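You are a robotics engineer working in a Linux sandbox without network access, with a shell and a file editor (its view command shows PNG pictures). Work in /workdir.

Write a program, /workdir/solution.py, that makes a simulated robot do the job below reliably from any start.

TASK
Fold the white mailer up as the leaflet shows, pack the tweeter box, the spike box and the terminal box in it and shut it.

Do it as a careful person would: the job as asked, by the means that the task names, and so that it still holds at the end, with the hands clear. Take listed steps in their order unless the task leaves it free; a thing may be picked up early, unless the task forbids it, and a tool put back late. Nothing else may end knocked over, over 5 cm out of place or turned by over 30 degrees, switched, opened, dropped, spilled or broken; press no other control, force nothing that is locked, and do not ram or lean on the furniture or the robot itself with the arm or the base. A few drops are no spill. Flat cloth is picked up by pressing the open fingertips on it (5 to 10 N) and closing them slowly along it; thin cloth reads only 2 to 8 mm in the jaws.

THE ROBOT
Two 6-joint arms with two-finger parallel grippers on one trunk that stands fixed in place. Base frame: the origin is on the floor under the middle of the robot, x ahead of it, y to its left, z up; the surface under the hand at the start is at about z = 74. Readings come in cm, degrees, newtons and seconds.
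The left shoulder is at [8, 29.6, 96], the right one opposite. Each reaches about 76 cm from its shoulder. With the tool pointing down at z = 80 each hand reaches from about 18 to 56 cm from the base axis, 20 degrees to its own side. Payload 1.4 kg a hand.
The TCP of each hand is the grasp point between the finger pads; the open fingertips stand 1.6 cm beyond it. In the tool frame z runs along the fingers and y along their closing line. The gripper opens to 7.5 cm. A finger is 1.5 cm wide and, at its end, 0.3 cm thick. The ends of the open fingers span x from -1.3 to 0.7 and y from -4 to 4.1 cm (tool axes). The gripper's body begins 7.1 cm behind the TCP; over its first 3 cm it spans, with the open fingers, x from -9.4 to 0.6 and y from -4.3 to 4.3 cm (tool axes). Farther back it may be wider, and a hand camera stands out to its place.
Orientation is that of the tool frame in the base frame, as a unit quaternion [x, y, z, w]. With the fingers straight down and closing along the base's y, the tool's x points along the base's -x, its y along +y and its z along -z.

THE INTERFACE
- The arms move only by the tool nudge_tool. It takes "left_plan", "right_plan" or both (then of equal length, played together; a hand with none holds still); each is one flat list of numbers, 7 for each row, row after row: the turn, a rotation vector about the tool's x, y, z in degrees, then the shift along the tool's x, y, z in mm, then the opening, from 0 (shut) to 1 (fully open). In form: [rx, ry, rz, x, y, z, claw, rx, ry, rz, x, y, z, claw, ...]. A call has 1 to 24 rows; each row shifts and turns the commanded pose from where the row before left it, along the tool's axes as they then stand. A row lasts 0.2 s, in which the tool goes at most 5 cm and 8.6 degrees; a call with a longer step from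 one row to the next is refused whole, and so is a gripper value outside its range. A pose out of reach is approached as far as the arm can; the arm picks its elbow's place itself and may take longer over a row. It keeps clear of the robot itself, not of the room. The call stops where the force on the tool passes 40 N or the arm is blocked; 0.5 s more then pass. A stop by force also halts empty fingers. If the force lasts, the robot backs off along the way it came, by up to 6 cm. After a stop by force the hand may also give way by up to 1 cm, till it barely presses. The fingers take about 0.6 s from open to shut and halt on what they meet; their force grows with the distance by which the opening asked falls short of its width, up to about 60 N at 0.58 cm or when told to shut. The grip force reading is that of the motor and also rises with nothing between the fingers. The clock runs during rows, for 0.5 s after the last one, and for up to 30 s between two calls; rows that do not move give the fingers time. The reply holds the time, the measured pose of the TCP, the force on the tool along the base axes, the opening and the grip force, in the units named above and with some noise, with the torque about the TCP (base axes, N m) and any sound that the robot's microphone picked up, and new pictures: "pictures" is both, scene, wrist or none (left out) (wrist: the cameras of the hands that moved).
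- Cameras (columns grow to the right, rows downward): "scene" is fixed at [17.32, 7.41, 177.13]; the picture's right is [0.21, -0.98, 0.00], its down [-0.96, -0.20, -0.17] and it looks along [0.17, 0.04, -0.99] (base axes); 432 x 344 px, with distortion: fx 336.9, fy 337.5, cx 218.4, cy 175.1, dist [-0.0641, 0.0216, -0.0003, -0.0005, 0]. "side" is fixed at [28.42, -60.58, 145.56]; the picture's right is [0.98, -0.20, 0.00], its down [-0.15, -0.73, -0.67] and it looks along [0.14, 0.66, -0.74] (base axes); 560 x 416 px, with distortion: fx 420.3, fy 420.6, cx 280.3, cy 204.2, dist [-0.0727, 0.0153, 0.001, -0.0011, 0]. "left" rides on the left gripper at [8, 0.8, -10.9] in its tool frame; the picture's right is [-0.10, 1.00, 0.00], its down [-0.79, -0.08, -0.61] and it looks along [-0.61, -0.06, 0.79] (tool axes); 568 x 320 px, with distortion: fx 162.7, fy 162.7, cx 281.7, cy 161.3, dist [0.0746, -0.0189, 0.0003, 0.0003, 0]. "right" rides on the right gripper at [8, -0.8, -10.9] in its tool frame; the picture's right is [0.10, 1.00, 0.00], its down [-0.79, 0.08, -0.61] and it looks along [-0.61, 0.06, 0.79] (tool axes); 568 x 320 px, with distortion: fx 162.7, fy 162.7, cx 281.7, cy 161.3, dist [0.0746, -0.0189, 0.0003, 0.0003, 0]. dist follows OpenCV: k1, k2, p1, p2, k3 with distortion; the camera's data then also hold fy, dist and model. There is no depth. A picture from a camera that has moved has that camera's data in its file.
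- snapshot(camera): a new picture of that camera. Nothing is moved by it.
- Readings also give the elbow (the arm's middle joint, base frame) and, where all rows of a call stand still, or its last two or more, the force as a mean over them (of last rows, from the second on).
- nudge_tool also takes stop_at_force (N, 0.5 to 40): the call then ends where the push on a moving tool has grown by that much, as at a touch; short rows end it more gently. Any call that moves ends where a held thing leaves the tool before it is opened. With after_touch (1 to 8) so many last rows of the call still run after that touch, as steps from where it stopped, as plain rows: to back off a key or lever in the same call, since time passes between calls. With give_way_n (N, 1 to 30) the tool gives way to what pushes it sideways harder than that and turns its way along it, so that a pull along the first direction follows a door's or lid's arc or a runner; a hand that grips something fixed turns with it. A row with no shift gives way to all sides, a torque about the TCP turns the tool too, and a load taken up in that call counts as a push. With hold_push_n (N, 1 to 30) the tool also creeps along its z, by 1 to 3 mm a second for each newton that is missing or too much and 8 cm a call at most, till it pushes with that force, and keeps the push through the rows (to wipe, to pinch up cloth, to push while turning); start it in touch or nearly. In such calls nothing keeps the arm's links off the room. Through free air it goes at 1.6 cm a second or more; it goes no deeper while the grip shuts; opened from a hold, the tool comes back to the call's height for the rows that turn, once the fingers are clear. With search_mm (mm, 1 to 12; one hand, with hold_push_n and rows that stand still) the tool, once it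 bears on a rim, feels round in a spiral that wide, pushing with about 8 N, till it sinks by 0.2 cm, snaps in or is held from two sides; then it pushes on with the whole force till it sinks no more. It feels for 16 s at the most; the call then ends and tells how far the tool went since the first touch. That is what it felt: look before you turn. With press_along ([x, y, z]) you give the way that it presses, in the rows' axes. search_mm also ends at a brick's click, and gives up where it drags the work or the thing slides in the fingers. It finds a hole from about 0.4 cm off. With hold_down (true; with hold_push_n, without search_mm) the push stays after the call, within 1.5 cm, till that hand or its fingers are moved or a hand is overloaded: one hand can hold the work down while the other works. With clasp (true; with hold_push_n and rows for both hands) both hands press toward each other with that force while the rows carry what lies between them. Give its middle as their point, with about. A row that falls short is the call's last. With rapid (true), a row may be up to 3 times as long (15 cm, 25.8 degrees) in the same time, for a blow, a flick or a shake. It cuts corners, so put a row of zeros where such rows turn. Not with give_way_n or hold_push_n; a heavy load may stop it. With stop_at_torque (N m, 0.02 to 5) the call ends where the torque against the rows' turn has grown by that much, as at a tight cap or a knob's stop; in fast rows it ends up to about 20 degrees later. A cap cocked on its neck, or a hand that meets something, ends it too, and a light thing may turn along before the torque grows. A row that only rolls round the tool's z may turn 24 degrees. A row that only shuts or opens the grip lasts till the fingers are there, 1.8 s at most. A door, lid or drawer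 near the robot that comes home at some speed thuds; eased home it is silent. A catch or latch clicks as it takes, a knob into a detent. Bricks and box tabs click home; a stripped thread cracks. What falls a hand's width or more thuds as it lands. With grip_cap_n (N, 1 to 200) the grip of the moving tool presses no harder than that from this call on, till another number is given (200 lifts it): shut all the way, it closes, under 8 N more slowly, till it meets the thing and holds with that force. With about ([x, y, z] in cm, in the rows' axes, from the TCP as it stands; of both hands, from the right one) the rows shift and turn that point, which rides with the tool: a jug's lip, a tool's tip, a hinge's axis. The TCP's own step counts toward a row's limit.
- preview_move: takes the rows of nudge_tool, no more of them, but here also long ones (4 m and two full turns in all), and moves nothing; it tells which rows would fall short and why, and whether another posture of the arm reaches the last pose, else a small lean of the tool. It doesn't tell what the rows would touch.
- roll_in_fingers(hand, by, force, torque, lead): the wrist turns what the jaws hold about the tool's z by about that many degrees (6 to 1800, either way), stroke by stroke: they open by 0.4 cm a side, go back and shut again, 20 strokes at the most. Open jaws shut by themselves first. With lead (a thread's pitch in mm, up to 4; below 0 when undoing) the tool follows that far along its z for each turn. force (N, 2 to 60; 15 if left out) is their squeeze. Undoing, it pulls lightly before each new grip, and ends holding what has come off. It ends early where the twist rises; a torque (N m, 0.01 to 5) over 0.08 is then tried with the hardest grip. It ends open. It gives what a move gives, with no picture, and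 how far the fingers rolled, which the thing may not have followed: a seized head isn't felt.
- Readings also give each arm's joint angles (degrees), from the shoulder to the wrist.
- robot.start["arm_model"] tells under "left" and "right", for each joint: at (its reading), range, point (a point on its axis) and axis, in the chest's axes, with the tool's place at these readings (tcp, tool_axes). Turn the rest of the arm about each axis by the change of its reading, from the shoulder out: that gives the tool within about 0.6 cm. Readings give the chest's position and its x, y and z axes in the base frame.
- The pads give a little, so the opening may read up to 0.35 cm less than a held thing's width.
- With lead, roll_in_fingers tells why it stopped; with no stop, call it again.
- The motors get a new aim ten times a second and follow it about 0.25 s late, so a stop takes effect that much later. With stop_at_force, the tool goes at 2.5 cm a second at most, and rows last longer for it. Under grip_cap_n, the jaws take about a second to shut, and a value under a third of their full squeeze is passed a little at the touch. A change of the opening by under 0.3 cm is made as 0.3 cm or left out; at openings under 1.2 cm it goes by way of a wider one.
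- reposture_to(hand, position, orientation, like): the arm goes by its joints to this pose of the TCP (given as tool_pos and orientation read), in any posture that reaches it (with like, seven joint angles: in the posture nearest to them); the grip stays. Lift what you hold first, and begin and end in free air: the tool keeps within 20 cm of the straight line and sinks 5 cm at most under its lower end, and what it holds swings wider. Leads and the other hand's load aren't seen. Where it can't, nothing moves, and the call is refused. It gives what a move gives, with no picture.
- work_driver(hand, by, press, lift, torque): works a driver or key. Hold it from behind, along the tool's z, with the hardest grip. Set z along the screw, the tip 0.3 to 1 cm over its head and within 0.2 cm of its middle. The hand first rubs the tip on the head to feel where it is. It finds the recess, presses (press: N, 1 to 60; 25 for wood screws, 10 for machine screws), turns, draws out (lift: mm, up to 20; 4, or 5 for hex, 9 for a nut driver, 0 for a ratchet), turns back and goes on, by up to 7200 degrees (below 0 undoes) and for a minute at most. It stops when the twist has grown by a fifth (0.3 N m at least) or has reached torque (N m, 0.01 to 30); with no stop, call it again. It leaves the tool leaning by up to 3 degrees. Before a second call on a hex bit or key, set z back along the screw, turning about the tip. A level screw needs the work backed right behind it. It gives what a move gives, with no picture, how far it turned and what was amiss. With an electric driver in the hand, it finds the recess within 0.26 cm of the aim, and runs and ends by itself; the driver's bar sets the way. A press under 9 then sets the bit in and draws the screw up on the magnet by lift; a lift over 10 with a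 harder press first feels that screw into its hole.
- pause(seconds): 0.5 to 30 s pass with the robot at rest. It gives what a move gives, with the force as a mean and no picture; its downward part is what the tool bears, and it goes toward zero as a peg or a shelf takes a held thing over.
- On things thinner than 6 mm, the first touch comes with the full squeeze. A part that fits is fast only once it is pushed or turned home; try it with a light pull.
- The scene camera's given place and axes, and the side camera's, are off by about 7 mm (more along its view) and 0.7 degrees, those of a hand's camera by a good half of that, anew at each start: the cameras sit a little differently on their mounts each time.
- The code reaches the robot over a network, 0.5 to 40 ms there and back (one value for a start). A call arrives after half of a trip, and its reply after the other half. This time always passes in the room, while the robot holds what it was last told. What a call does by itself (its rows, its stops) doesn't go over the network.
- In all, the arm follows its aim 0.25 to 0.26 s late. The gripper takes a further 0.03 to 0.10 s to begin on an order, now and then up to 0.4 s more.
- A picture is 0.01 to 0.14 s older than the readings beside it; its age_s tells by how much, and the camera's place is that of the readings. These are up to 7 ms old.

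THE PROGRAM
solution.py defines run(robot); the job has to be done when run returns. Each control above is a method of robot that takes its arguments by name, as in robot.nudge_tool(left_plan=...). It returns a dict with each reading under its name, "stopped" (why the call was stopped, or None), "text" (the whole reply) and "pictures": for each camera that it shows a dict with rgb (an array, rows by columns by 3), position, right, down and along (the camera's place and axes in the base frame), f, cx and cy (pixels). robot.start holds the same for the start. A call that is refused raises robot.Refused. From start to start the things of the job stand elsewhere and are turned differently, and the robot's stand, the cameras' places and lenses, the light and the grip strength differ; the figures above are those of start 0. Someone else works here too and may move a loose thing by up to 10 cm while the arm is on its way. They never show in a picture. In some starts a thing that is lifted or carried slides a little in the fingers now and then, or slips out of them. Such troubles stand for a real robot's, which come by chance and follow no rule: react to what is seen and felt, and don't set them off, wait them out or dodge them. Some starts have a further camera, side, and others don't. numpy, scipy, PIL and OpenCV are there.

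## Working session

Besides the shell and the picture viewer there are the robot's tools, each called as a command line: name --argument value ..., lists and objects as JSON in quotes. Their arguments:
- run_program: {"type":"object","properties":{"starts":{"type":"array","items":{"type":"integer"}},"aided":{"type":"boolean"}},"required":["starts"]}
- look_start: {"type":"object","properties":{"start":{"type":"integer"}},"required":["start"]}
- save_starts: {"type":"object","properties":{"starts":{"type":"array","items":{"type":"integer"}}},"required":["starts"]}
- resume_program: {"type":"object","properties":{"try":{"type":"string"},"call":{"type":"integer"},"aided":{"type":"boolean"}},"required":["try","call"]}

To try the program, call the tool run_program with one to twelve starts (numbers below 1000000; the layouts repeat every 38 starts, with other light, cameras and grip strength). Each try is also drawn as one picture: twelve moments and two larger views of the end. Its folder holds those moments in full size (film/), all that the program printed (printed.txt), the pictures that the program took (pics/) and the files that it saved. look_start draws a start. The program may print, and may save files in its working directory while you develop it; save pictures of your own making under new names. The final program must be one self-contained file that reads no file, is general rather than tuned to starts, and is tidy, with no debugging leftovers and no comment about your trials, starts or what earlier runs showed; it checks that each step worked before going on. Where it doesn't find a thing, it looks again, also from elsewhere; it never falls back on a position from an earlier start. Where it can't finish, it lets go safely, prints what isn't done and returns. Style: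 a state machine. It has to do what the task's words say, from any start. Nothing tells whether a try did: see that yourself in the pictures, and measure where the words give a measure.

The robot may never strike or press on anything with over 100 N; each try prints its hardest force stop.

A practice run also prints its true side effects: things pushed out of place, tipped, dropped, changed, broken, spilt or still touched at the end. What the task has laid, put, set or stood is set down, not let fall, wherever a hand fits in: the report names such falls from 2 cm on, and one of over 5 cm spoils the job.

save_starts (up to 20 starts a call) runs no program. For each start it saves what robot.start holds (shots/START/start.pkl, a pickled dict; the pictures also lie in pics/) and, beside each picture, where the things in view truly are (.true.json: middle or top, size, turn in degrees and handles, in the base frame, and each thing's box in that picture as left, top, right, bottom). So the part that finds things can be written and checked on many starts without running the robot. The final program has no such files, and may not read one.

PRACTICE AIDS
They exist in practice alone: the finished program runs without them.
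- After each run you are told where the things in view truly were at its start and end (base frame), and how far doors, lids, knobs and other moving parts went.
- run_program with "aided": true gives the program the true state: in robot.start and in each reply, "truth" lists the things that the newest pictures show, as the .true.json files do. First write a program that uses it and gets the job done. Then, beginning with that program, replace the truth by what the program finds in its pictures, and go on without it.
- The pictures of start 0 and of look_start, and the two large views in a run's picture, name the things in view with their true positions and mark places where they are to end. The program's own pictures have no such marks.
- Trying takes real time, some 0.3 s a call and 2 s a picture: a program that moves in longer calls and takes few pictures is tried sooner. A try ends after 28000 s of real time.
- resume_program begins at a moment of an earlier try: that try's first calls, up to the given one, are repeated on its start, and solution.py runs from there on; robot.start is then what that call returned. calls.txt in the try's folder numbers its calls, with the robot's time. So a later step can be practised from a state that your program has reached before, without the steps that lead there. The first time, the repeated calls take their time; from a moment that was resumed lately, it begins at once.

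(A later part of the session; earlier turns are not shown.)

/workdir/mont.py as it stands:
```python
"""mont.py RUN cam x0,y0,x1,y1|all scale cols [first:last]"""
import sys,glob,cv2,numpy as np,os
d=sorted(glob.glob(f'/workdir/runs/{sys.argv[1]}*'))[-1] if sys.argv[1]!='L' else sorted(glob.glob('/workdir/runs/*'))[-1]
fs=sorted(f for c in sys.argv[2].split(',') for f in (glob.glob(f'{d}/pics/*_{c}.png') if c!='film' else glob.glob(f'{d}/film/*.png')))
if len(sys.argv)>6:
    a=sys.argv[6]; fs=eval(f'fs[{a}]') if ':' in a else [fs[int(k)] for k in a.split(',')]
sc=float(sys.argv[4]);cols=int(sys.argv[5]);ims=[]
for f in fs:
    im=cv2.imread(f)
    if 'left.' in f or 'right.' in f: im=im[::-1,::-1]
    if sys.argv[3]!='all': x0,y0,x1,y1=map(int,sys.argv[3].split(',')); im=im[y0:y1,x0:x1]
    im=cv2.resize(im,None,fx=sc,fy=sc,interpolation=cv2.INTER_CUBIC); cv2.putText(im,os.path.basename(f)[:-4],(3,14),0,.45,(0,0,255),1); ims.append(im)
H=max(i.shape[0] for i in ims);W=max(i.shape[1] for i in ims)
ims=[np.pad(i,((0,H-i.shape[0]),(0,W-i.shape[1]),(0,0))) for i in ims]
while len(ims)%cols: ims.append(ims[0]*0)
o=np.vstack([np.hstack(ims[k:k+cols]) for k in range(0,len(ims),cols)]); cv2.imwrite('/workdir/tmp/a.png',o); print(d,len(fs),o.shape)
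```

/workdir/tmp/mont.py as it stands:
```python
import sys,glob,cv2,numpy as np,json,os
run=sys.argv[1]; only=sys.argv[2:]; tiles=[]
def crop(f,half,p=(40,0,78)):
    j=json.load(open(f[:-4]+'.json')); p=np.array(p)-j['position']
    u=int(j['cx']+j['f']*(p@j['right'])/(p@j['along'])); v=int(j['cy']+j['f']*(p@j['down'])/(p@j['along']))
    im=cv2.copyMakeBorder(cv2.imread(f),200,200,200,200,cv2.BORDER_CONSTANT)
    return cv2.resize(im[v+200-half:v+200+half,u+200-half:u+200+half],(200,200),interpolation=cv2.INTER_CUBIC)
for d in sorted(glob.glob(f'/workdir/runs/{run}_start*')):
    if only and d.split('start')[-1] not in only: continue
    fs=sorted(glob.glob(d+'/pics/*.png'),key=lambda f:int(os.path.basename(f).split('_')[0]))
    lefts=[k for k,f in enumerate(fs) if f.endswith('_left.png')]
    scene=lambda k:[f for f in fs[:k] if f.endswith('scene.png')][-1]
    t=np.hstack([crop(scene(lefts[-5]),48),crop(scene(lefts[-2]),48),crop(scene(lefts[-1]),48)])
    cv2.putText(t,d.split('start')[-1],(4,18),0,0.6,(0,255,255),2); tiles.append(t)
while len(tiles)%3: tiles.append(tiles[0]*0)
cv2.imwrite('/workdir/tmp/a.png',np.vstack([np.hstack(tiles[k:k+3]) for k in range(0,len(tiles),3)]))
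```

```bash
cd /workdir && python3 tmp/mont.py 155 && cmp solution.py tmp/clean_v3.py && echo same && grep -n -i "debug\|todo\|trial\|start [0-9]\|earlier run" solution.py | head
```

```text
same
```

View /workdir/tmp/a.png

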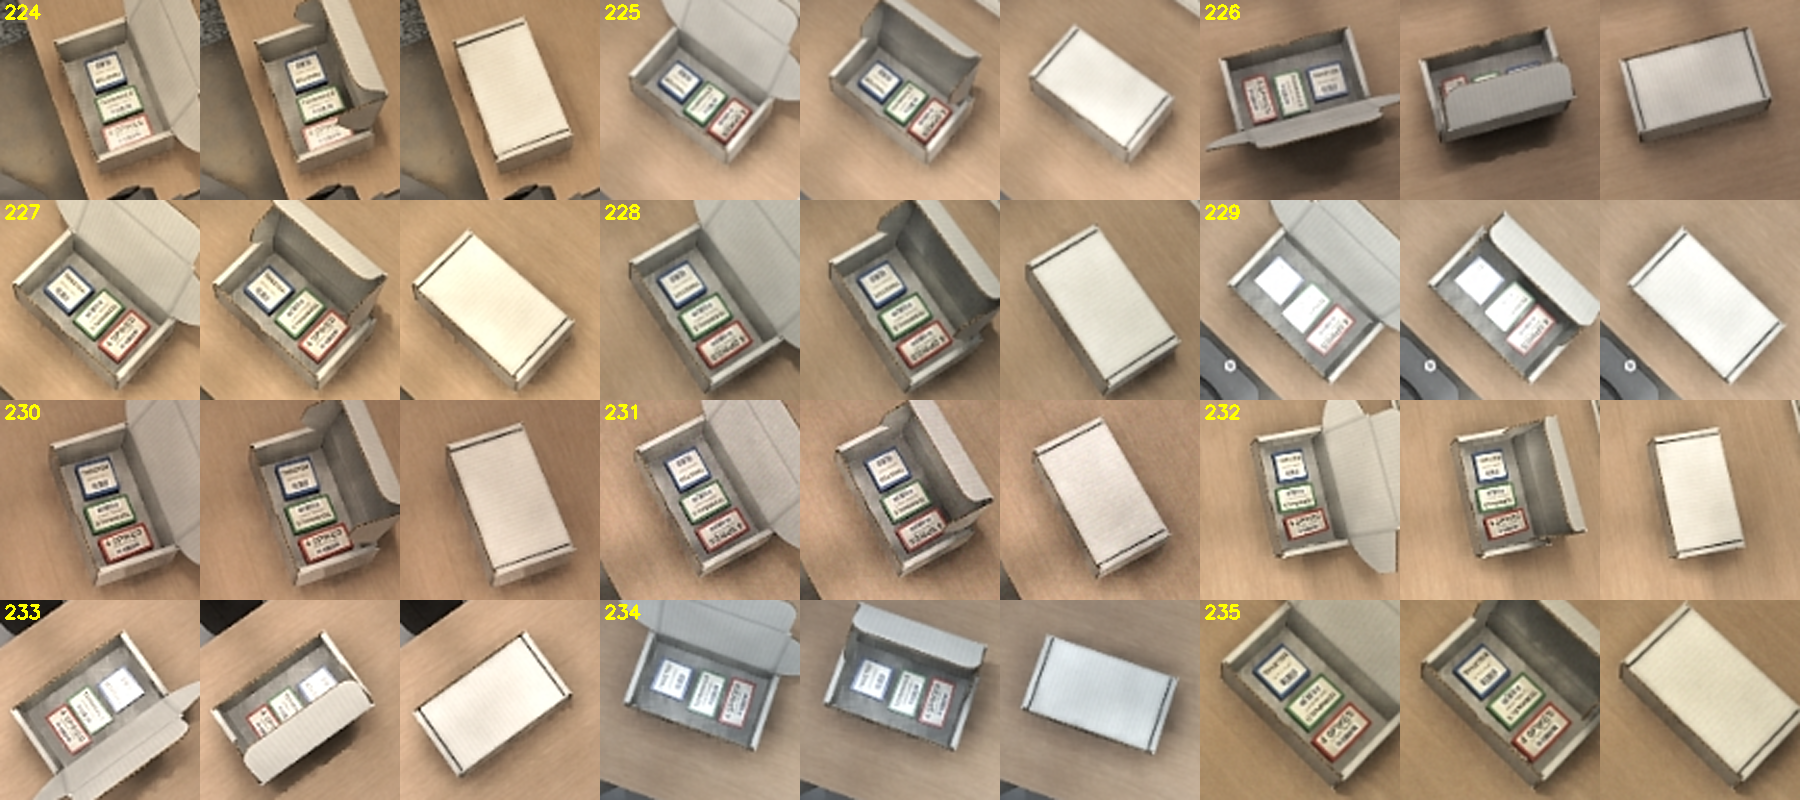

